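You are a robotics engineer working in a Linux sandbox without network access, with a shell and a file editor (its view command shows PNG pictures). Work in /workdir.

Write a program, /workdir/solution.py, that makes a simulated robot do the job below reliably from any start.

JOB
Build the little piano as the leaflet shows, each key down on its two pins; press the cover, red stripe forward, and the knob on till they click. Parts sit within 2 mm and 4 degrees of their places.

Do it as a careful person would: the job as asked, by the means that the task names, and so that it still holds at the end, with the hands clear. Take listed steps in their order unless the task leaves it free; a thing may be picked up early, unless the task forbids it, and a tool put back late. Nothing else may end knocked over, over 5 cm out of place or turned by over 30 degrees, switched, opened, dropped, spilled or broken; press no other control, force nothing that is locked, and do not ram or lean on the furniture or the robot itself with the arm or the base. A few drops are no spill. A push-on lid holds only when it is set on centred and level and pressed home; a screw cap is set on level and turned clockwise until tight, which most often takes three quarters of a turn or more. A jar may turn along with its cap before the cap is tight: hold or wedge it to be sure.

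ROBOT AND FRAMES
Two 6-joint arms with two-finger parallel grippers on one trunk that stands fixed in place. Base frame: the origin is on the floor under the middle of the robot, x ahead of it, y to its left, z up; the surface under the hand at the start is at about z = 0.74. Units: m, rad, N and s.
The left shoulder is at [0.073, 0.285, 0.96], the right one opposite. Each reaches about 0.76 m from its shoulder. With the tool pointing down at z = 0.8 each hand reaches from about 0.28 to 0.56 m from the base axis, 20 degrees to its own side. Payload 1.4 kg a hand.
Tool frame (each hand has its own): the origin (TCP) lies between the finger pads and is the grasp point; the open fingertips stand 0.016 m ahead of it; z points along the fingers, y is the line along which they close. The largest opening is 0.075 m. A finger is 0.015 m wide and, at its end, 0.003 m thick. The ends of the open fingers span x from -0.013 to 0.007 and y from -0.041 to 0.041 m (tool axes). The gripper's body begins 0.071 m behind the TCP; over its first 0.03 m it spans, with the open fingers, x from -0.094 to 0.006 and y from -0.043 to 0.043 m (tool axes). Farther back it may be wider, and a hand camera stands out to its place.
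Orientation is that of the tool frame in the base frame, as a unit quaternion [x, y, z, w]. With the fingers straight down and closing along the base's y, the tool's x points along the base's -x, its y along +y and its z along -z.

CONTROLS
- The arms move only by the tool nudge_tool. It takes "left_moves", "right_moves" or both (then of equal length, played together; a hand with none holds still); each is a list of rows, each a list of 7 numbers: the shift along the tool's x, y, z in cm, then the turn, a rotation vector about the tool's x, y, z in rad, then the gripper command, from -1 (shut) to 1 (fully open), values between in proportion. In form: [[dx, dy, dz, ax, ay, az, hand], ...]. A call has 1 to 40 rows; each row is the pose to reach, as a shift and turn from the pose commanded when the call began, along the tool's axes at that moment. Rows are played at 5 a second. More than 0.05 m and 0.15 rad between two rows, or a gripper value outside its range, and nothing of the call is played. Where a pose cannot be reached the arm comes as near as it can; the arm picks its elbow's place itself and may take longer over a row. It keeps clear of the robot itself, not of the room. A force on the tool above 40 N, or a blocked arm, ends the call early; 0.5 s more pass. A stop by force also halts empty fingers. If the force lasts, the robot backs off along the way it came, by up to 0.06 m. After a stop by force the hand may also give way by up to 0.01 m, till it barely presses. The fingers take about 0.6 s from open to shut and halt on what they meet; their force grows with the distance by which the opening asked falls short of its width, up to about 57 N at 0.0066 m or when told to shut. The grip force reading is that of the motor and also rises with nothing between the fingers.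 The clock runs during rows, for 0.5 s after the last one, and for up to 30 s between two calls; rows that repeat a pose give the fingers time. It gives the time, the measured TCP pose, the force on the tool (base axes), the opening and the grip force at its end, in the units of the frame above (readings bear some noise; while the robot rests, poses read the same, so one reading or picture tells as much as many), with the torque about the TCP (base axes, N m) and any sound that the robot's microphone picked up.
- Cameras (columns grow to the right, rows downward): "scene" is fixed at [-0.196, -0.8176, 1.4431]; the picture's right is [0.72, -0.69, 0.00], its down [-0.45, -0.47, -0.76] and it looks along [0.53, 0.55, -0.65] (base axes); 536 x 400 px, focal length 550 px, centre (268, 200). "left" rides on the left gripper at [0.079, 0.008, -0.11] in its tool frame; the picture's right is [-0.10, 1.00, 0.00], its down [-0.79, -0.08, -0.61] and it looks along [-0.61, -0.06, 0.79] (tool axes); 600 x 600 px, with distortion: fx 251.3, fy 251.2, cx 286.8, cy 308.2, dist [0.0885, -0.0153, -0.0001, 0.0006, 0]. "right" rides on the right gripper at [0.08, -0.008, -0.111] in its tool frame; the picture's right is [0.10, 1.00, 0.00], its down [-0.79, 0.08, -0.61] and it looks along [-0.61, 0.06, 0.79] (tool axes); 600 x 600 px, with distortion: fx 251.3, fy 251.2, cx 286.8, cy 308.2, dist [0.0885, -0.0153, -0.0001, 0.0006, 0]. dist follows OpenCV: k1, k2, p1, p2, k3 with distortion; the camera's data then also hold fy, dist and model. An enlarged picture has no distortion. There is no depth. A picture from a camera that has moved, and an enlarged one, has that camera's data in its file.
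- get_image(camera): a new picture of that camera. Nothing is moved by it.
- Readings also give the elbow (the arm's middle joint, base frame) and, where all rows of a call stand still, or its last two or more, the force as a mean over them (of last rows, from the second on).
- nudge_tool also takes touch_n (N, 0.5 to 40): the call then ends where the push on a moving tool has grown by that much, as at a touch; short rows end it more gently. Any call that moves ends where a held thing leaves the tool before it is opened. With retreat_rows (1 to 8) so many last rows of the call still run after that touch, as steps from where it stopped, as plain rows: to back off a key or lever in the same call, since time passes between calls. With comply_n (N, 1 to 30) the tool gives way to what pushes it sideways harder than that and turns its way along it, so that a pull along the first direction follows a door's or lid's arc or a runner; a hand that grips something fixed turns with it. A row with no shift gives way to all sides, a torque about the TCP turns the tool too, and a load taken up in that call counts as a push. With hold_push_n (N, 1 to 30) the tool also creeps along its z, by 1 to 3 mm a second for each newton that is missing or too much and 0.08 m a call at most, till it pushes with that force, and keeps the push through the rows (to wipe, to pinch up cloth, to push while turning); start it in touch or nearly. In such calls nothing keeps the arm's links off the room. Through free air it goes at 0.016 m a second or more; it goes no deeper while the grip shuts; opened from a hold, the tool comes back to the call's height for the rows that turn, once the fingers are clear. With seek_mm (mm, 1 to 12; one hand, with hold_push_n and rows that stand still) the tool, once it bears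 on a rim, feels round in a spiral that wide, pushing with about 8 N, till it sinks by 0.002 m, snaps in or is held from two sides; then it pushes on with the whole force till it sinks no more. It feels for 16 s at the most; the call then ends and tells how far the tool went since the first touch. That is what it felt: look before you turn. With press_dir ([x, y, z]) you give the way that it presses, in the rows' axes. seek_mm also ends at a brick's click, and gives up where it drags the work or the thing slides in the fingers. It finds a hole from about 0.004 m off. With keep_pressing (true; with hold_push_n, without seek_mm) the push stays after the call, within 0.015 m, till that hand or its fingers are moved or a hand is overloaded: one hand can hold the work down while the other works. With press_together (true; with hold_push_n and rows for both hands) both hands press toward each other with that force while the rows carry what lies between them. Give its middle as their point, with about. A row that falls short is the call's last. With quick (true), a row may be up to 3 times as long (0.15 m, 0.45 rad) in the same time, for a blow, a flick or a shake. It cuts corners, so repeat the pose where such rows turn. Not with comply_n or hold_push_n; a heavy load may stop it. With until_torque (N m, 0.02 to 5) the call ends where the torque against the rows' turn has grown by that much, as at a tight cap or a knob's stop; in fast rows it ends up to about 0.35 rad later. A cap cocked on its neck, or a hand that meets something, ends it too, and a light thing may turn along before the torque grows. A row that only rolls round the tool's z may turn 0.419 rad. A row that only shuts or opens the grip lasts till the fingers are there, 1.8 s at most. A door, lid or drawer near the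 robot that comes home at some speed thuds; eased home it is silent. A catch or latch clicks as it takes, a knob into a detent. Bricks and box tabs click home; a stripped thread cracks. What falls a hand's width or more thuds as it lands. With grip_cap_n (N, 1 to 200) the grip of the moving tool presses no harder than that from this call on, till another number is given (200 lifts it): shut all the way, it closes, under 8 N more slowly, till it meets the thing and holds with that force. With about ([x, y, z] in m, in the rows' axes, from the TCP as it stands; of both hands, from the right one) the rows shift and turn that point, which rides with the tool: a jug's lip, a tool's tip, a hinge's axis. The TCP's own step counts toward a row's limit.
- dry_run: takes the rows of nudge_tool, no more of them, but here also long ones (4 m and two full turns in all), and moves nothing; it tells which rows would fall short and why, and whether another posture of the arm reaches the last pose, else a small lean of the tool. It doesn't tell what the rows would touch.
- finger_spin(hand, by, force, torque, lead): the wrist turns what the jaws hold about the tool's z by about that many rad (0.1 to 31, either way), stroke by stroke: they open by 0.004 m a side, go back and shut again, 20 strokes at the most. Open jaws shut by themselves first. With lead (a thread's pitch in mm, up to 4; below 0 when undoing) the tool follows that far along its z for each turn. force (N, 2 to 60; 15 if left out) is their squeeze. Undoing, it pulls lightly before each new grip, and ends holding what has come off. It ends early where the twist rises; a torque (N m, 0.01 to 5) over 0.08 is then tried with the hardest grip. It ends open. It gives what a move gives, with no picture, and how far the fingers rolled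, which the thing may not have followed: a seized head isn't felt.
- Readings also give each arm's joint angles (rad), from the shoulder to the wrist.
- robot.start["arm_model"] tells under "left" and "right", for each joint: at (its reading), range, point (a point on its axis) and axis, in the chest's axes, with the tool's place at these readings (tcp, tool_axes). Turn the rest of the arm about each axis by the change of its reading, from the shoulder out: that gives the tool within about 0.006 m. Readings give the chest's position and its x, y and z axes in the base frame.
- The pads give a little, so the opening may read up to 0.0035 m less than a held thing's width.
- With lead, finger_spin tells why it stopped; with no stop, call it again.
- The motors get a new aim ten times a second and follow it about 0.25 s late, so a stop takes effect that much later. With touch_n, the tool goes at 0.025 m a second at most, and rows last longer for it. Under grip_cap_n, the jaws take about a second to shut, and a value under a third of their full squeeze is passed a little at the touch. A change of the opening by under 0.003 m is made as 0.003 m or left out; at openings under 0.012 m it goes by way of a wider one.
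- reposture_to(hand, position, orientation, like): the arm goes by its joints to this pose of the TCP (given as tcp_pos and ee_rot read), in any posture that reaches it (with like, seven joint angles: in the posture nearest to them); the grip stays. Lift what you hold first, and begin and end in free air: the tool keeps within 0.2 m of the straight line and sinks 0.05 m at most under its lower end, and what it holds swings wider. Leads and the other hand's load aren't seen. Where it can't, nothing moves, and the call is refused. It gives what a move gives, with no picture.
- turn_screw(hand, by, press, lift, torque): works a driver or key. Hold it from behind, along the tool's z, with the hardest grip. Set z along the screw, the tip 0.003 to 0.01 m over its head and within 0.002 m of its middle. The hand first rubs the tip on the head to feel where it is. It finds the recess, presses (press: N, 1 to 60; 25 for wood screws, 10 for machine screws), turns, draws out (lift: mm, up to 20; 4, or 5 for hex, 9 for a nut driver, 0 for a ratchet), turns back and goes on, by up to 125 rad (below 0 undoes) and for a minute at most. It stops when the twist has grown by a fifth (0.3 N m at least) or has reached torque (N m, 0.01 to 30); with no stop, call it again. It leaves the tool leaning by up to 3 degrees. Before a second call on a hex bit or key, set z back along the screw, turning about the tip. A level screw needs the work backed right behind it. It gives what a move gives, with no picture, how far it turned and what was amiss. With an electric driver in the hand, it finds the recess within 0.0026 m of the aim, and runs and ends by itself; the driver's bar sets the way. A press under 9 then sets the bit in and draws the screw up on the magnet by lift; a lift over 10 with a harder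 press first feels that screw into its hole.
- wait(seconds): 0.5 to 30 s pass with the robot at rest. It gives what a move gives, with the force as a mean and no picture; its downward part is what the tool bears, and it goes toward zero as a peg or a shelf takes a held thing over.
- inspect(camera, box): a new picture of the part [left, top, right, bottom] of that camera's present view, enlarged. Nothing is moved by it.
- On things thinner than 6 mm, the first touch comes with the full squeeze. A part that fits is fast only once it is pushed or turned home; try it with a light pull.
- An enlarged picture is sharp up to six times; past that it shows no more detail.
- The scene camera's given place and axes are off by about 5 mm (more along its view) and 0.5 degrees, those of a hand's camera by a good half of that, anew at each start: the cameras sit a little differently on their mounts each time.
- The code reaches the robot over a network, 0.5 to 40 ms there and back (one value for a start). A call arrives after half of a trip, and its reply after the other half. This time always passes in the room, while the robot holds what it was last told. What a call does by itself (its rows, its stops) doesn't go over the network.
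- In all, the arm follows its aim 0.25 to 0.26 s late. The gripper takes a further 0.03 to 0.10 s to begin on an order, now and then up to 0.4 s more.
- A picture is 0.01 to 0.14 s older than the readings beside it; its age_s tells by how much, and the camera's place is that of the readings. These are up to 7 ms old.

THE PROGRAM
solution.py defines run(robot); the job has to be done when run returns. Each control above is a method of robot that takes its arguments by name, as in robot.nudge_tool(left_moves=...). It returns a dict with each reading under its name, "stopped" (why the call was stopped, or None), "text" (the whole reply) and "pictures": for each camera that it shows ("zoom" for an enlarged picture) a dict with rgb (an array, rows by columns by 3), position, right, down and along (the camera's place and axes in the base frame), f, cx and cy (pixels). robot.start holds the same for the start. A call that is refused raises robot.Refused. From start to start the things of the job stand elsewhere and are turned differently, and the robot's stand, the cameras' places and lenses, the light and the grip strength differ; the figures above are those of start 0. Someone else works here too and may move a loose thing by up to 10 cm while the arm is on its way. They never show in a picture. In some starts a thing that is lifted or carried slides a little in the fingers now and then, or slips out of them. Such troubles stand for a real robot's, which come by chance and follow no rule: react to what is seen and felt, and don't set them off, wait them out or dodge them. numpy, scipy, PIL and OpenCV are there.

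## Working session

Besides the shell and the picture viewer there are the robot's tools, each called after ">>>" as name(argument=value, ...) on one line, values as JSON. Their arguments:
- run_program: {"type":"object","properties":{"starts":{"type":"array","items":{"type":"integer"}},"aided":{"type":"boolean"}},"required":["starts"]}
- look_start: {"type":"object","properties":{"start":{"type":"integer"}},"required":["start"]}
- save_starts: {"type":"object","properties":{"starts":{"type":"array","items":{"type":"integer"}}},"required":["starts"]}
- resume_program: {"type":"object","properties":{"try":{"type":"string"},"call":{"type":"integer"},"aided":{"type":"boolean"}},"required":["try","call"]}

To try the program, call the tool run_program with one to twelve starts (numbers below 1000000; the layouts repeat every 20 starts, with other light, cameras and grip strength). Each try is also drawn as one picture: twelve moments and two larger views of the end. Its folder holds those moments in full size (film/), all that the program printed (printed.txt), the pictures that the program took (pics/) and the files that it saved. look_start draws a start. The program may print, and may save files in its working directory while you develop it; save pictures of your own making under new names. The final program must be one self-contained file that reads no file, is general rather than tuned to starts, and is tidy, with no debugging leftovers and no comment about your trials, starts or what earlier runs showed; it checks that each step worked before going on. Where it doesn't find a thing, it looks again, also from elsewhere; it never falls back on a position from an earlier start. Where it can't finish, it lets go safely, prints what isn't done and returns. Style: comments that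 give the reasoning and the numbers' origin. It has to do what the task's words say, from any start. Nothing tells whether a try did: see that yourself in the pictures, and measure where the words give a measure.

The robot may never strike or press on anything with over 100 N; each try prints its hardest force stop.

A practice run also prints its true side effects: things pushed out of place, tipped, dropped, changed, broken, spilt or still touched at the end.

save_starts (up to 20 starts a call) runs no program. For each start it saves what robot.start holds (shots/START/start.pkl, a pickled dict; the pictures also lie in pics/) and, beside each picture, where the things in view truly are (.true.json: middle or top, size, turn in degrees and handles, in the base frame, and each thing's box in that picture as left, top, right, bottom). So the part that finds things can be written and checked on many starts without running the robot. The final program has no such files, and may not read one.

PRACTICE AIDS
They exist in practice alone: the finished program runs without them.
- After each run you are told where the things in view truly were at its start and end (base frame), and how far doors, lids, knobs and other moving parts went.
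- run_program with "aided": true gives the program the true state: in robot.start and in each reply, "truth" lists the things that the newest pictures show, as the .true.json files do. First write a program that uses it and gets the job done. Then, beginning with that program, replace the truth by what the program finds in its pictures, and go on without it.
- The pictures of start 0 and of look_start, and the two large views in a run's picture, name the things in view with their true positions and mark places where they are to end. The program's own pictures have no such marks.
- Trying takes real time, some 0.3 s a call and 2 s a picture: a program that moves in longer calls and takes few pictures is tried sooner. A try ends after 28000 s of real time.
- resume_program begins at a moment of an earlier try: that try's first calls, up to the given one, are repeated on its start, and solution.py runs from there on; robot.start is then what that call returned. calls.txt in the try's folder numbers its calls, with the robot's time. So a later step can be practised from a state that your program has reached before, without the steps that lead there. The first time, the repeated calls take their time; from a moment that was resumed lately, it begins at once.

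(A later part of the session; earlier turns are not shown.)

```bash
cd /workdir; ls; ls dev runs; wc -l dev/*.py; cat dev/vis.py
```

```text
dev
pics
runs
shots
solution.py
start0
view
dev:
__pycache__
bedba.pkl
bedba.py
bedba2.py
bedba3.pkl
bedba3.py
fine1.py
kin.py
kincal.pkl
kincal.py
kincal2.py
kincal3.py
kincal4.py
mont.py
pic.py
reach.py
reach2.py
t1.py
vis.py

runs:
002_start1
003_start7
004_start7
005_start9
006_start9
007_start9
008_start9
009_start1
009_start14
010_start9
011_start9
   63 dev/bedba.py
   39 dev/bedba2.py
   80 dev/bedba3.py
   26 dev/fine1.py
   76 dev/kin.py
   15 dev/kincal.py
   25 dev/kincal2.py
   10 dev/kincal3.py
   15 dev/kincal4.py
   12 dev/mont.py
   23 dev/pic.py
   11 dev/reach.py
   41 dev/reach2.py
    8 dev/t1.py
  106 dev/vis.py
  550 total
import json, numpy as np, cv2
from PIL import Image
from scipy.spatial.transform import Rotation as Rot
def pose(R=np.eye(3),p=(0,0,0)):
    T=np.eye(4); T[:3,:3]=R; T[:3,3]=p; return T
def rot(v): return cv2.Rodrigues(np.asarray(v,float))[0]
def rotvec(R): return Rot.from_matrix(R).as_rotvec()
def inv(T): return pose(T[:3,:3].T,-T[:3,:3].T@T[:3,3])
def ap(T,X): return np.asarray(X,float)@T[:3,:3].T+T[:3,3]
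def unit(v): v=np.asarray(v,float); return v/np.maximum(np.linalg.norm(v,axis=-1,keepdims=True),1e-12)
def twist(v): return pose(rot(v[3:]),v[:3])
def untwist(T): return np.r_[T[:3,3],rotvec(T[:3,:3])]
def show(T): v=untwist(T); return np.r_[v[:3],np.degrees(v[3:])]
class Pic:
    def __init__(s,p):
        s.rgb=np.ascontiguousarray(p['rgb'][...,:3]); s.f=np.array([p['f'],p.get('fy',p['f'])]); s.c=np.array([p['cx'],p['cy']])-0.5
        s.dist=p.get('dist')
        U,_,V=np.linalg.svd(np.array([p['right'],p['down'],p['along']]).T)
        s.T=pose(U@V,np.array(p['position'])*1000); s.img=s.rgb.astype(np.float32)
    def px(s,X):
        z=np.maximum(X[...,2],1e-3); x=np.clip(X[...,0]/z,-2,2); y=np.clip(X[...,1]/z,-2,2)
        if s.dist is not None:
            k1,k2,p1,p2,k3=s.dist; r2=np.minimum(x*x+y*y,4); k=1+r2*(k1+r2*(k2+r2*k3))
            x,y=x*k+2*p1*x*y+p2*(r2+2*x*x),y*k+p1*(r2+2*y*y)+2*p2*x*y
        return np.stack([x,y],-1)*s.f+s.c
    def rays(s,uv):
        d=(np.asarray(uv,float)-s.c)/s.f; x=d.copy()
        if s.dist is not None:
            for _ in range(12): x+=0.8*(d-(s.px(np.concatenate([x,np.ones_like(x[...,:1])],-1))-s.c)/s.f)
        return np.concatenate([x,np.ones_like(x[...,:1])],-1)
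    def at(s,uv):
        uv=uv.astype(np.float32); return cv2.remap(s.img,uv[...,0],uv[...,1],cv2.INTER_LINEAR,borderMode=cv2.BORDER_REPLICATE)
def load(path):
    p=json.load(open(path[:-4]+'.json')); p['rgb']=np.array(Image.open(path).convert('RGB')); return Pic(p)
def rect(p,CO,xr,yr,z,res=0.25,grid=10,gamma=1):
    X,Y=np.meshgrid(np.arange(xr[0],xr[1],res),np.arange(yr[1],yr[0],-res))
    uv=p.px(ap(CO,np.stack([X,Y,X*0+z],-1))).astype(np.float32)
    im=cv2.remap(p.rgb,uv[...,0],uv[...,1],cv2.INTER_CUBIC); im=(255*(im/255.)**gamma).astype(np.uint8)
    if grid:
        for x in np.arange(np.ceil(xr[0]/grid),xr[1]/grid)*grid:
            u=int(round((x-xr[0])/res)); im[::4,u:u+1]=(255,255,255); cv2.putText(im,'%g'%x,(u-10,10),0,0.33,(255,255,0),1)
        for y in np.arange(np.ceil(yr[0]/grid),yr[1]/grid)*grid:
            v=int(round((yr[1]-y)/res)); im[v:v+1,::4]=(255,255,255); cv2.putText(im,'%g'%y,(0,v+3),0,0.33,(255,255,0),1)
    return im
def box(x0,x1,y0,y1,z0,z1):
    return np.array([[-1,0,0,-x0],[1,0,0,x1],[0,-1,0,-y0],[0,1,0,y1],[0,0,-1,-z0],[0,0,1,z1]],float)
def blocked(solids,eye,X,short=0.):
    """Which segments from eye to X run through one of the convex solids (n.x<=d)."""
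    hit=np.zeros(len(X),bool); D=X-eye; L=np.linalg.norm(D,axis=1); D=D/L[:,None]
    for S in solids:
        a=D@S[:,:3].T; b=S[:,3]-S[:,:3]@eye
        t=b/np.where(np.abs(a)<1e-9,1e-9,a)
        t0=np.where(a<=-1e-9,t,0).max(1); t1=np.where(a>-1e-9,t,1e9).min(1)
        hit|=(t0<t1)&(t0<L-short)
    return hit
class Edges:
    def __init__(s): s.rows=[]; s.names=[]
    def line(s,a,b,out,cue,r=0.,step=2.,n=None,name=''):
        a,b=np.array(a,float),np.array(b,float)
        n=n or max(2,int(np.linalg.norm(b-a)/step))
        for t in (np.arange(n)+.5)/n: s.rows.append(np.r_[a+(b-a)*t,unit(b-a),unit(out),r,cue]); s.names.append(name)
    def ring(s,c,R,cue,n=12,sign=1,name=''):
        for t in np.arange(n)*2*np.pi/n:
            o=np.array([np.cos(t),np.sin(t),0]); s.rows.append(np.r_[np.array(c)+R*o,-o[1],o[0],0,sign*o,0,cue]); s.names.append(name)
    def done(s):
        A=np.array(s.rows); s.P,s.D,s.O,s.r,s.cue=A[:,:3],A[:,3:6],A[:,6:9],A[:,9],A[:,10].astype(int); s.names=np.array(s.names); return s
    def seen(s,eye):
        N=unit(np.cross(s.D,s.P-eye)); N*=np.sign((N*s.O).sum(1))[:,None]
        return s.P+N*s.r[:,None],N
BLUE,WHITE,DARK,ANY,RED=range(5)
def cue_value(C,cue):
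    R,G,B=C[...,0],C[...,1],C[...,2]; S=R+G+B+25
    vals=[(B-np.maximum(R,G))/S*4,np.log(C.min(-1)+12),-np.log(S),0*S,(R-np.maximum(G,B))/S*3]
    return np.choose(cue[:,None],vals)
def match(p,E,CO,keep,reach):
    """reach in px. returns idx, uv, normal, strength"""
    eye=inv(CO)[:3,3]; X,N=E.seen(eye)
    Xc=ap(CO,X); uv=p.px(Xc); t=unit(p.px(ap(CO,X+0.2*E.D))-uv); n=np.stack([-t[:,1],t[:,0]],1)
    n*=np.sign(((p.px(ap(CO,X+0.2*N))-uv)*n).sum(1))[:,None]
    m=min(reach,6)+3
    i=np.flatnonzero(keep&(Xc[:,2]>20)&(uv>m).all(1)&(uv<np.array(p.rgb.shape[1::-1])-m).all(1))
    if not len(i): return i,uv[i],n[i],np.zeros(0)
    uv,n,t=uv[i],n[i],t[i]; K=int(reach)+5; s=np.arange(-K,K+1.)
    C=sum(p.at(uv[:,None]+n[:,None]*s[:,None]+t[:,None]*k) for k in (-2,-1,0,1,2))/5
    v=cue_value(C,E.cue[i]); g=(v[:,:-4]+v[:,1:-3]-v[:,3:-1]-v[:,4:])/2
    L=np.log(C+15); ga=np.linalg.norm(L[:,:-4]+L[:,1:-3]-L[:,3:-1]-L[:,4:],axis=-1)/2/1.7
    g=np.where(E.cue[i,None]==ANY,ga,g)
    peak=(g[:,1:-1]>=g[:,:-2])&(g[:,1:-1]>=g[:,2:]); g=np.where(peak,g[:,1:-1],0)[:,2:-2]; ss=s[5:-5]
    k=np.argmax(np.minimum(g,0.5+0.1*g)*(1-0.5*(ss/(reach+1))**2),1); a=np.arange(len(i)); st=g[a,k]
    W=C[a[:,None],k[:,None]+5+np.arange(-3,4)]
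    d=(W[:,0]+W[:,1]-W[:,5]-W[:,6])/2; w=(W*d[:,None]).sum(-1); w=np.maximum(w[:,:-1]-w[:,1:],0)**2
    off=ss[k]+(w*np.arange(-2.5,3)).sum(1)/(w.sum(1)+1e-9)
    ok=st>0.15
    return i[ok],(uv+n*off[:,None])[ok],n[ok],st[ok]
def visible(E,CO,solids,gap=1.0):
    eye=inv(CO)[:3,3]; X,N=E.seen(eye)
    keep=np.ones(len(X),bool)
    for k in (-gap,gap): keep&=~blocked(solids,eye,X+k*N,short=4.)
    return keep
def resid(p,E,CO,m):
    i,uv,n,st=m; X,_=E.seen(inv(CO)[:3,3]); return ((p.px(ap(CO,X[i]))-uv)*n).sum(1)
def draw(p,E,CO,keep,m=None,scale=1):
    im=cv2.resize(p.rgb,None,fx=scale,fy=scale,interpolation=cv2.INTER_CUBIC); X,_=E.seen(inv(CO)[:3,3])
    for u in (p.px(ap(CO,X[keep]))+.5)*scale-.5:
        if np.abs(u).max()<3000: cv2.circle(im,(int(u[0]*16),int(u[1]*16)),16,(255,255,0),-1,cv2.LINE_AA,4)
    return im
```

```bash
cd /workdir; cat dev/kin.py; cat dev/reach2.py; cat dev/bedba3.py; cat solution.py
```

```text
import numpy as np
from scipy.spatial.transform import Rotation as Rot
J=[0,1,3,4,5,6]
def T_(R=np.eye(3),p=(0,0,0)):
    T=np.eye(4); T[:3,:3]=R; T[:3,3]=p; return T
def rv(v): return Rot.from_rotvec(v).as_matrix()
def inv(T): return T_(T[:3,:3].T,-T[:3,:3].T@T[:3,3])
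def down(x,y,z,yaw=0.,pitch=0.):
    # yaw 0: tool x = -base x
    return T_(rv([0,0,yaw])@np.diag([-1.,1,-1])@rv([0,pitch,0]),(x,y,z))
class Kin:
    def __init__(s,start,side):
        m=start['arm_model'][side]
        C=T_(np.array(start['chest axes']).T,start['chest position'])
        s.at=np.array(m['at'])[J]; s.rng=np.array(m['range'])[J]
        s.pt=np.array(m['point'])[J]@C[:3,:3].T+C[:3,3]
        ax=np.array(m['axis'])[J]@C[:3,:3].T; s.ax=ax/np.linalg.norm(ax,axis=1)[:,None]
        U,_,V=np.linalg.svd(np.array(m['tool_axes']).T)
        s.T0=C@T_(U@V,m['tcp'])
    def fk(s,q,jac=False):
        T=np.eye(4); A=[];P=[]
        for i in range(6):
            A.append(T[:3,:3]@s.ax[i]);P.append(T[:3,:3]@s.pt[i]+T[:3,3])
            R=rv(s.ax[i]*(q[i]-s.at[i])); T=T@T_(R,s.pt[i]-R@s.pt[i])
        T=T@s.T0
        if not jac: return T
        A=np.array(A);P=np.array(P)
        return T,np.vstack([np.cross(A,T[:3,3]-P).T,A.T])
    def ik(s,T,q):
        q=np.array(q,float)
        for it in range(60):
            F,Jm=s.fk(q,True)
            e=np.r_[T[:3,3]-F[:3,3],Rot.from_matrix(T[:3,:3]@F[:3,:3].T).as_rotvec()]
            if np.abs(e).max()<1e-7: break
            d=np.linalg.solve(Jm.T@Jm+1e-6*np.eye(6),Jm.T@e)
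            q+=d*min(1,0.3/np.abs(d).max())
        return q,np.abs(e).max()
def meas(r,side): return T_(Rot.from_quat(r[side+'_ee_rot']).as_matrix(),r[side+'_tcp_pos'])
def qmeas(r,side): return np.array(r[side+'_joint angles'])[J]
def diff(A,B): return np.r_[(A[:3,3]-B[:3,3])*1000,np.degrees(Rot.from_matrix(A[:3,:3]@B[:3,:3].T).as_rotvec())]
class Arm:
    def __init__(s,robot,side):
        s.r=robot;s.side=side;s.k=Kin(robot.start,side);s.cmd=s.k.T0.copy();s.g=1;s.last=robot.start
    def row(s,T,g):
        D=inv(s.cmd)@T
        return list(D[:3,3]*100)+list(Rot.from_matrix(D[:3,:3]).as_rotvec())+[g]
    def go(s,T,g=None,step=0.03,hold=0,**kw):
        if g is None: g=s.g
        D=inv(s.cmd)@T; w=Rot.from_matrix(D[:3,:3]).as_rotvec()
        n=max(1,int(np.ceil(max(np.linalg.norm(D[:3,3])/step,np.linalg.norm(w)/0.12))))
        rows=[list(D[:3,3]*100*(i+1)/n)+list(w*(i+1)/n)+[g] for i in range(n)]
        rows+=[rows[-1]]*hold
        s.last=s.r.nudge_tool(**{s.side+'_moves':[[float(x) for x in r] for r in rows]},**kw)
        s.cmd=T.copy();s.g=g
        return s.last
    def rows(s,Ts,g=None,**kw):
        if g is None: g=s.g
        s.last=s.r.nudge_tool(**{s.side+'_moves':[[float(x) for x in s.row(T,g)] for T in Ts]},**kw)
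        s.cmd=Ts[-1].copy();s.g=g
        return s.last
def camT(p):
    U,_,V=np.linalg.svd(np.array([p['right'],p['down'],p['along']]).T)
    return T_(U@V,p['position'])
def look(pos,target,dn):
    z=np.array(target,float)-pos; z/=np.linalg.norm(z)
    x=np.cross(dn,z); x/=np.linalg.norm(x)
    return T_(np.array([x,np.cross(z,x),z]).T,pos)
def jgo(a,T,g=None,hold=0):
    q0,_=a.k.ik(a.cmd,qmeas(a.last,a.side)); q1,e=a.k.ik(T,q0)
    ok=e<1e-4 and np.all(q1>a.k.rng[:,0]) and np.all(q1<a.k.rng[:,1])
    if not ok:
        print('unreachable',q1,e); return False
    n=int(np.ceil(max(np.abs(q1-q0).max()/0.06,1)))
    Ts=[a.k.fk(q0+(q1-q0)*(i+1)/n) for i in range(n)]+[T]*hold
    for i in range(0,len(Ts),40): a.rows(Ts[i:i+40],g)
    return True
import json,pickle,numpy as np
from vis import *
def ik(T,side):
    x,z=T[:3,0],T[:3,2]; W=T[:3,3]-43.8*x-166.3*z-(60,300*side,959.9)
    q1=np.arctan2(W[1],W[0]); R=rot([0,0,-q1]); x,z,W=R@x,R@z,R@W
    d=unit([z[0],0,z[2]]); q5=np.arcsin(z[1]); P=W-74*d-(20,0,0); L=np.hypot(P[0],P[2]); a,b=264,np.hypot(245,60.1)
    if L>a+b-0.01: return None,L
    q2=np.arctan2(P[0],P[2])-np.arccos((a*a+L*L-b*b)/(2*a*L))
    bend=np.pi-np.arccos((a*a+b*b-L*L)/(2*a*b)); q3=bend+np.arctan2(60.1,245)
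    q4=np.arctan2(d[0],d[2])%(2*np.pi)-q2-q3
    u=np.array([d[2],0,-d[0]]); v=np.cross(z,u); q6=np.arctan2(x@v,x@u)
    return np.array([q1,q2,q3,q4,np.pi/2-q5,q6]),L
def ok(T,side,Lmax=500):
    for dz in (0,35):
        q,L=ik(pose(p=(0,0,dz))@T,side)
        if q is None or L>Lmax or abs(q[5])>2.06-0.15 or abs(q[3])>1.536-0.05 or q[2]>2.9: return False
    return True
def things(i):
    T={}
    for c in ['scene','left','right']:
        for t in json.load(open(f'../shots/{i}/pics/000_{c}.true.json'))['things']: T[(t['name'],tuple(t['centre']))]=t
    return list(T.values())
def P(t): return pose(rot([0,0,np.radians(t['yaw'])]),(t['centre'][0]*1000,t['centre'][1]*1000,740))
def grasp(flip,pitch,roll=0):
    # tool x = +y of the key (camera at the rear) for flip 0
    R=np.array([[0,1,0],[1,0,0],[0,0,-1.]]).T
    return pose(rot([0,0,np.pi*flip])@R@rot([np.radians(roll),0,0])@rot([0,np.radians(pitch),0]))
WH=[-69.7,-41.75,-13.8,0.3,27,54,81,99.25]; SH=[-55.85,-27.65,13.64,40.5,67.36]
if __name__=='__main__':
    import kin
    s=pickle.load(open('../shots/0/start.pkl','rb')); k=kin.Kin(s,'right'); q=np.array([.3,.8,1.1,1.2,1.3,.7]); T=k.fk(q); T[:3,3]*=1000; print(ik(T,-1))
    for i in range(20):
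        th=things(i); B=P([t for t in th if t['name']=='key bed'][0]); out=[]
        for side in (1,-1):
            for flip in (0,1):
                o=''
                for x,y in [(x,0) for x in WH]+[(x,15) for x in SH]:
                    ps=[p for p in (0,10,-10,20,-20) if ok(B@pose(p=(x,y,50))@grasp(flip,p),side)]
                    o+='.' if not ps else '0' if ps[0]==0 else '1' if abs(ps[0])==10 else '2'
                out.append('LR'[side<0]+'rf'[flip]+' '+o[:8]+' '+o[8:])
        print('%2d'%i,'%4.0f %4.0f %5.0f'%(B[0,3],B[1,3],np.degrees(np.arctan2(B[1,0],B[0,0]))),' | '.join(out))
from vis import *
import pickle,sys
from scipy.optimize import least_squares
np.set_printoptions(precision=2,suppress=True,linewidth=160)
PAR=dict(x0=-123,x1=-78,x2=112,x3=125,y0=-91,y1=92,yb=81,H=35,F=15,fz=16.3,f0=-76,f1=-18,r0=52,r1=75.5,gx0=-77,gx1=111,g0=-8,g1=40,gz=15.3,dy=-83,dr=4,rr=1.,z0=2,ix1=-78,ix2=112)
def bed(q):
    o=type('o',(),q); E=Edges(); r=o.rr
    X0,X1=17-94,17+94
    for y,s in ((o.f0,1),(o.f1,-1),(o.r0,1),(o.r1,-1)): E.line((X0+2,y,o.fz),(X1-2,y,o.fz),(0,s,0),BLUE,n=40,name='felt%d'%round(y))
    for y,s in ((o.g0,1),(o.g1,-1)): E.line((X0+4,y,o.gz),(X1-4,y,o.gz),(0,s,0),BLUE,n=40,name='green')
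    for x,s in ((o.gx0,1),(o.gx1,-1)): E.line((x,-5,o.gz),(x,35,o.gz),(s,0,0),BLUE,n=10,name='greenx')
    for k in range(8): E.ring((17+(k-3.5)*23.5,o.dy,o.F),o.dr,ANY,n=10,name='dot')
    for z,u,t in ((o.H-r,.9,'t'),(o.z0+r,-.9,'b')):
        E.line((o.x0+r,-88,z),(o.x0+r,88,z),(-1,0,u),BLUE,r,n=40,name='L'+t)
        E.line((o.x3-r,-88,z),(o.x3-r,88,z),(1,0,u),BLUE,r,n=40,name='R'+t)
        E.line((-121,o.y1-r,z),(121,o.y1-r,z),(0,1,u),BLUE,r,n=50,name='B'+t)
        E.line((-121,o.y0+r,z),(-81,o.y0+r,z),(0,-1,u),BLUE,r,n=10,name='FL'+t)
        E.line((114,o.y0+r,z),(122,o.y0+r,z),(0,-1,u),BLUE,r,n=3,name='FR'+t)
        E.line((-75,o.y0+r,o.F-r if u>0 else z),(109,o.y0+r,o.F-r if u>0 else z),(0,-1,u),BLUE,r,n=40,name='F'+t)
    for x,s in ((o.x1,1),(o.x2,-1)):
        for a,b,n in ((-74,-20,12),(52,70,4)): E.line((x,a,o.fz),(x,b,o.fz),(s,0,0),BLUE,n=n,name='foot')
    E.line((o.ix1-r,-88,o.H-r),(o.ix1-r,78,o.H-r),(1,0,.9),BLUE,r,n=30,name='inL')
    E.line((o.ix2+r,-88,o.H-r),(o.ix2+r,78,o.H-r),(-1,0,.9),BLUE,r,n=30,name='inR')
    E.line((-75,o.yb+r,o.H-r),(109,o.yb+r,o.H-r),(0,-1,.9),BLUE,r,n=30,name='inB')
    E.done(); e=0.3
    S=[box(o.x0+e,o.ix1-e,o.y0+e,o.y1-e,o.z0+e,o.H-e),box(o.ix2+e,o.x3-e,o.y0+e,o.y1-e,o.z0+e,o.H-e),box(-80,114,o.yb+e,o.y1-e,o.z0+e,o.H-e),box(o.x0+e,o.x3-e,o.y0+e,o.y1-e,o.z0+e,o.F-e)]
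    return E,S
def keepers(E,S,CO,p=None):
    eye=inv(CO)[:3,3]; X,N=E.seen(eye)
    k=~blocked(S,eye,X+N,short=3)&~blocked(S,eye,X-N,short=6)
    inner=np.char.startswith(E.names,'in'); sil=(E.r>0)&~inner
    k&=~sil|~blocked(S,eye,X+N*1.0+unit(X-eye)*200)
    Y=X+(X-eye)*((16-X[:,2])/(X-eye)[:,2])[:,None]
    k&=~inner|((Y[:,0]>-75)&(Y[:,0]<109)&(((Y[:,1]>-74)&(Y[:,1]<-20))|((Y[:,1]>-6)&(Y[:,1]<38))|((Y[:,1]>54)&(Y[:,1]<74))))
    c=ap(CO,X); u=c[:,:2]/c[:,2:]*251+[287,308]
    k&=~((u[:,1]>262)&(np.abs(u[:,0]-290)<(u[:,1]-262)*1.1+85)&~((np.abs(u[:,0]-285)<45)&(u[:,1]<380)))
    return k
def fit(ps,E,S,CO,reaches):
    for reach in reaches:
        keep=keepers(E,S,CO); ms=[match(p,E,CO,keep,reach*(1 if p.dist is not None else 2)) for p in ps]
        for it in range(4):
            f=lambda v: np.concatenate([resid(p,E,CO@twist(v),m) for p,m in zip(ps,ms)])
            r=f(np.zeros(6)); h=np.array([.01]*3+[1e-4]*3); Jm=np.array([(f(d)-r)/x for d,x in zip(np.diag(h),h)]).T
            w=1/(1+(r/max(0.3,reach/(2+2*it)))**2)
            CO=CO@twist(-np.linalg.solve(Jm.T@(Jm*w[:,None])+np.diag([1e-2]*3+[1e3]*3)*reach,Jm.T@(w*r)))
    return CO,ms,r
def loadlog(d):
    start,log=pickle.load(open(f'/workdir/runs/{d}/log.pkl','rb'))
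    b=[t for t in start['truth'] if t['name']=='key bed'][0]
    return start,log,pose(rot([0,0,np.radians(b['yaw'])]),np.array(b['centre'])*1000-(0,0,25))
if __name__=='__main__':
    q=dict(PAR); E,S=bed(q); G=[];COs=[]; ALL={}
    for d in ('009_start14','009_start1'):
        start,log,B=loadlog(d); corr={}; ALL[d]=[]
        for l in log:
            p=Pic(l['ps'][0]); best=None
            for C0 in [np.eye(4)]+[c for c in corr.get(l['side'],[])[-1:]]+[twist(np.r_[np.random.randn(3)*6,0,0,0]) for _ in range(4)]:
                CO,ms,r=fit([p],E,S,inv(p.T)@B@C0,[16,12,8,5,3,2]); sc=(np.abs(r)<0.5).sum()
                if best is None or sc>best[0]: best=sc,CO,len(r),keepers(E,S,CO).sum()
                if sc>0.75*len(r): break
            sc,CO,n,nk=best; ALL[d].append((CO,sc/n))
            if sc>0.6*n: corr.setdefault(l['side'],[]).append(inv(B)@p.T@CO)
            else: print('poor',d,sc,n)
            if len(l['ps'])>1 and sc>0.6*n: G.append([Pic(x) for x in l['ps']]); COs.append(CO)
        del log
    free=[k for k in q if k not in ('F','dy')]
    for reach in (6,4,3,3,2):
        E,S=bed(q); M=[[match(p,E,CO,keepers(E,S,CO),reach) for p in ps] for ps,CO in zip(G,COs)]
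        Es=[bed({**q,k:q[k]+0.01})[0] for k in free]; h=np.array([.01]*3+[1e-4]*3)
        A=np.eye(len(free))*1.;b=np.zeros(len(free)); back=[]; RR=[];NN=[]
        for ps,CO,ms in zip(G,COs,M):
            f=lambda E,C: np.concatenate([resid(p,E,C,m) for p,m in zip(ps,ms)])
            r=f(E,CO); Jp=np.array([(f(E,CO@twist(d))-r)/x for d,x in zip(np.diag(h),h)]).T; Jq=np.array([(f(e,CO)-r)/0.01 for e in Es]).T
            w=1/(1+(r/(reach/4))**2); H=np.linalg.inv(Jp.T@(Jp*w[:,None])); K=Jq.T@(Jp*w[:,None])
            A+=Jq.T@(Jq*w[:,None])-K@H@K.T; b+=Jq.T@(w*r)-K@H@Jp.T@(w*r); back.append((H@Jp.T@(w*r),H@K.T)); RR.append(r); NN+=[E.names[m[0]] for m in ms]
        dq=-np.linalg.solve(A,b); q.update({k:q[k]+x for k,x in zip(free,dq)}); COs=[CO@twist(-u-V@dq) for CO,(u,V) in zip(COs,back)]
        RR=np.concatenate(RR);NN=np.concatenate(NN); print(reach,len(RR),np.median(np.abs(RR)))
    print({k:round(float(x),2) for k,x in q.items()})
    print({n:(int((NN==n).sum()),round(float(np.median(RR[NN==n])),2),round(float(np.median(np.abs(RR[NN==n]))),2)) for n in sorted(set(NN.tolist()))})
    pickle.dump((q,ALL,[[dict(f=p.f,c=p.c,dist=p.dist,rgb=p.rgb) for p in ps] for ps in G],COs),open('bedba3.pkl','wb'))
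import sys; sys.path.insert(0,'/workdir/dev')
import numpy as np, time, pickle
from kin import *
def run(robot):
    a=Arm(robot,'right'); o=Arm(robot,'left'); side='right'
    bed=[t for t in robot.start['truth'] if t['name']=='key bed'][0]
    c=np.array(bed['centre']); rng=np.random.default_rng(1); log=[]
    jgo(o,down(0.3,0.4,0.98))
    T=down(c[0]+0.01,c[1],0.835,np.radians(bed['yaw']+90)); jgo(a,T)
    q0,_=a.k.ik(T,qmeas(a.last,side))
    def rec(tag,qc):
        p=robot.get_image(camera=side)['pictures'][side]
        log.append(dict(tag=tag,qc=qc.copy(),r={k:v for k,v in a.last.items() if k not in('text','truth')},ps=[p]))
    def play(qs): a.rows([a.k.fk(q) for q in qs])
    rec('rest',q0)
    for i in range(6): a.last=robot.wait(seconds=0.5 if i<3 else 3); rec('rest',q0)
    sg=np.array([1,1,1,1,1,1.])
    for d in list(range(2,41,2))+list(range(38,-31,-2)):
        q=q0+sg*d*1e-3; play([q]); rec('stair',q)
    amp=np.array([12,28,28,24,24,24])*1e-3
    import itertools
    Jm=a.k.fk(q0,True)[1]
    amp=min((amp*np.array(sg) for sg in itertools.product((1,-1),repeat=6)),key=lambda v:np.linalg.norm((Jm@v)*[1,1,1,.15,.15,.15]))
    print(amp,Jm@amp)
    for name,n,per,k in (('d16x2',16,2,1),('d36x1',36,1,1.2),('d36x2',36,2,1),('d20x1',20,1,1.)):
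        for i in range(10):
            q=q0+rng.uniform(-8,8,6)*1e-3; play([q])
            play([q+k*amp*(-1)**(j//per)*(1-(j//per)*per/n) for j in range(n)]+[q,q]); rec(name,q)
    pickle.dump((dict(robot.start),log),open('log.pkl','wb'))
```

View /workdir/start0/pics/000_scene.png

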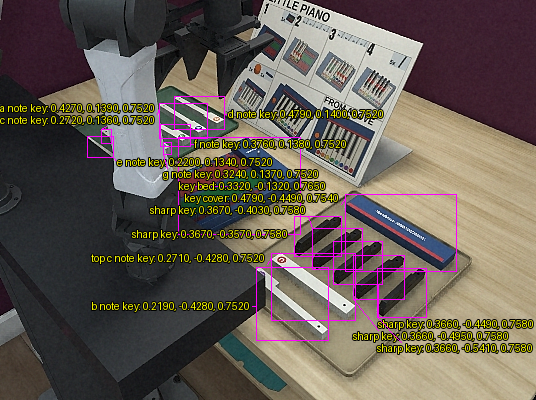

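```bash
cd /workdir; ls runs/006_start9/pics | head -80; cat shots/0/pics/000_scene.true.json | head -c 3000; ls shots/0 shots/0/pics
```

```text
000_left.json
000_left.png
000_right.json
000_right.png
000_scene.json
000_scene.png
005_right.json
005_right.png
006_zoom.json
006_zoom.png
007_zoom.json
007_zoom.png
008_zoom.json
008_zoom.png
009_zoom.json
009_zoom.png
013_right.json
013_right.png
014_zoom.json
014_zoom.png
015_zoom.json
015_zoom.png
016_zoom.json
016_zoom.png
017_zoom.json
017_zoom.png
021_right.json
021_right.png
022_zoom.json
022_zoom.png
023_zoom.json
023_zoom.png
024_zoom.json
024_zoom.png
025_zoom.json
025_zoom.png
029_right.json
029_right.png
030_zoom.json
030_zoom.png
031_zoom.json
031_zoom.png
032_zoom.json
032_zoom.png
033_zoom.json
033_zoom.png
039_right.json
039_right.png
040_zoom.json
040_zoom.png
041_zoom.json
041_zoom.png
042_zoom.json
042_zoom.png
043_zoom.json
043_zoom.png
047_right.json
047_right.png
048_zoom.json
048_zoom.png
049_zoom.json
049_zoom.png
053_right.json
053_right.png
054_zoom.json
054_zoom.png
055_zoom.json
055_zoom.png
059_right.json
059_right.png
060_zoom.json
060_zoom.png
061_zoom.json
061_zoom.png
065_right.json
065_right.png
066_zoom.json
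066_zoom.png
067_zoom.json
067_zoom.png
{"time_s": 0.0, "things": [{"name": "key bed", "centre": [0.332, -0.132, 0.765], "size": [0.248, 0.183, 0.05], "yaw": 173.0, "tilt": 0, "foot_top_z": [0.74, 0.79], "box": [178, 137, 300, 234]}, {"name": "c note key", "centre": [0.272, 0.136, 0.752], "size": [0.022, 0.165, 0.016], "yaw": 0.0, "tilt": 0, "foot_top_z": [0.744, 0.76], "box": [101, 129, 111, 143]}, {"name": "sharp key", "centre": [0.367, -0.357, 0.758], "size": [0.012, 0.116, 0.028], "yaw": -88.0, "tilt": 0, "foot_top_z": [0.744, 0.771], "box": [294, 216, 341, 256]}, {"name": "d note key", "centre": [0.479, 0.14, 0.752], "size": [0.022, 0.165, 0.016], "yaw": 2.0, "tilt": 0, "foot_top_z": [0.744, 0.76], "box": [174, 96, 224, 129]}, {"name": "sharp key", "centre": [0.367, -0.403, 0.758], "size": [0.012, 0.116, 0.028], "yaw": -91.0, "tilt": 0, "foot_top_z": [0.744, 0.771], "box": [312, 228, 362, 269]}, {"name": "e note key", "centre": [0.22, 0.134, 0.752], "size": [0.023, 0.165, 0.016], "yaw": 2.0, "tilt": 0, "foot_top_z": [0.744, 0.76], "box": [87, 136, 113, 157]}, {"name": "f note key", "centre": [0.376, 0.138, 0.752], "size": [0.022, 0.165, 0.016], "yaw": 3.0, "tilt": 0, "foot_top_z": [0.744, 0.76], "box": [160, 124, 190, 146]}, {"name": "sharp key", "centre": [0.366, -0.449, 0.758], "size": [0.012, 0.116, 0.028], "yaw": -90.0, "tilt": 0, "foot_top_z": [0.744, 0.771], "box": [333, 241, 382, 284]}, {"name": "g note key", "centre": [0.324, 0.137, 0.752], "size": [0.022, 0.165, 0.016], "yaw": 1.0, "tilt": 0, "foot_top_z": [0.744, 0.76], "box": [163, 142, 171, 154]}, {"name": "sharp key", "centre": [0.366, -0.495, 0.758], "size": [0.012, 0.116, 0.028], "yaw": -92.0, "tilt": 0, "foot_top_z": [0.744, 0.771], "box": [353, 255, 404, 299]}, {"name": "a note key", "centre": [0.427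, 0.139, 0.752], "size": [0.022, 0.165, 0.016], "yaw": 0.0, "tilt": 0, "foot_top_z": [0.744, 0.76], "box": [159, 103, 207, 138]}, {"name": "sharp key", "centre": [0.366, -0.541, 0.758], "size": [0.012, 0.116, 0.028], "yaw": -89.0, "tilt": 0, "foot_top_z": [0.744, 0.771], "box": [377, 268, 426, 317]}, {"name": "b note key", "centre": [0.219, -0.428, 0.752], "size": [0.023, 0.165, 0.016], "yaw": 179.0, "tilt": 0, "foot_top_z": [0.744, 0.76], "box": [256, 267, 328, 340]}, {"name": "top c note key", "centre": [0.271, -0.428, 0.752], "size": [0.023, 0.165, 0.016], "yaw": -179.0, "tilt": 0, "foot_top_z": [0.744, 0.76], "box": [271, 253, 355, 320]}, {"name": "key cover", "centre": [0.479, -0.449, 0.754], "size": [0.217, 0.04, 0.02], "yaw": -90.0, "tilt": 0, "foot_top_z": [0.744, 0.764], "box": [345, 194, 456, 271]}, {"name": "volume knob", "centre": [0.347, 0.262, 0.753], "size": [0.024, 0.024, 0.018], "yaw": -89.0, "tilt": 0, "foot_top_z": [0.744, 0.762]}]}shots/0:
pics
start.pkl

shots/0/pics:
000_left.json
000_left.png
000_left.true.json
000_right.json
000_right.png
000_right.true.json
000_scene.json
000_scene.png
000_scene.true.json
```

```bash
cd /workdir; cat dev/mont.py; python3 dev/mont.py 3 600 runs/006_start9/pics/{005,021,039,053,059,065}_right.png; ls runs/006_start9/pics | grep -v json | tail -n +41 | tr '\n' ' '; ls runs/005_start9/pics | grep -v json | tr '\n' ' '; ls runs/008_start9/pics | grep -v json | tr '\n' ' '
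```

```text
import sys
from PIL import Image, ImageDraw
def mont(files,out,cols=3,size=None):
    ims=[Image.open(f).convert('RGB') for f in files]
    if size: ims=[im.resize((size,int(size*im.size[1]/im.size[0])),Image.LANCZOS) for im in ims]
    W=max(i.size[0] for i in ims);H=max(i.size[1] for i in ims)
    m=Image.new('RGB',(W*min(cols,len(ims)),H*((len(ims)+cols-1)//cols)))
    for i,(im,f) in enumerate(zip(ims,files)):
        ImageDraw.Draw(im).text((3,3),f.split('/')[-1],fill=(255,255,0)); m.paste(im,((i%cols)*W,(i//cols)*H))
    m.save(out)
if __name__=='__main__':
    mont(sys.argv[3:],'/workdir/view/a.png',int(sys.argv[1]),int(sys.argv[2]) or None)
071_left.png 072_zoom.png 073_zoom.png 077_left.png 078_zoom.png 079_zoom.png 083_left.png 084_zoom.png 000_left.png 000_right.png 000_scene.png 005_right.png 006_zoom.png 007_zoom.png 008_zoom.png 009_zoom.png 010_zoom.png 014_right.png 015_zoom.png 016_zoom.png 017_zoom.png 018_zoom.png 019_zoom.png 000_left.png 000_right.png 000_scene.png 008_right.png 011_right.png 012_zoom.png 019_left.png 020_zoom.png 021_zoom.png 025_left.png 026_zoom.png 027_zoom.png 045_right.png 048_right.png 049_zoom.png 056_left.png 057_zoom.png 058_zoom.png 061_left.png 062_zoom.png 063_zoom.png 081_right.png 084_right.png 085_zoom.png 092_left.png 093_zoom.png 094_zoom.png 097_left.png 098_zoom.png 099_zoom.png 116_left.png 120_left.png 121_zoom.png 126_right.png 127_zoom.png 130_right.png 131_zoom.png 
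```

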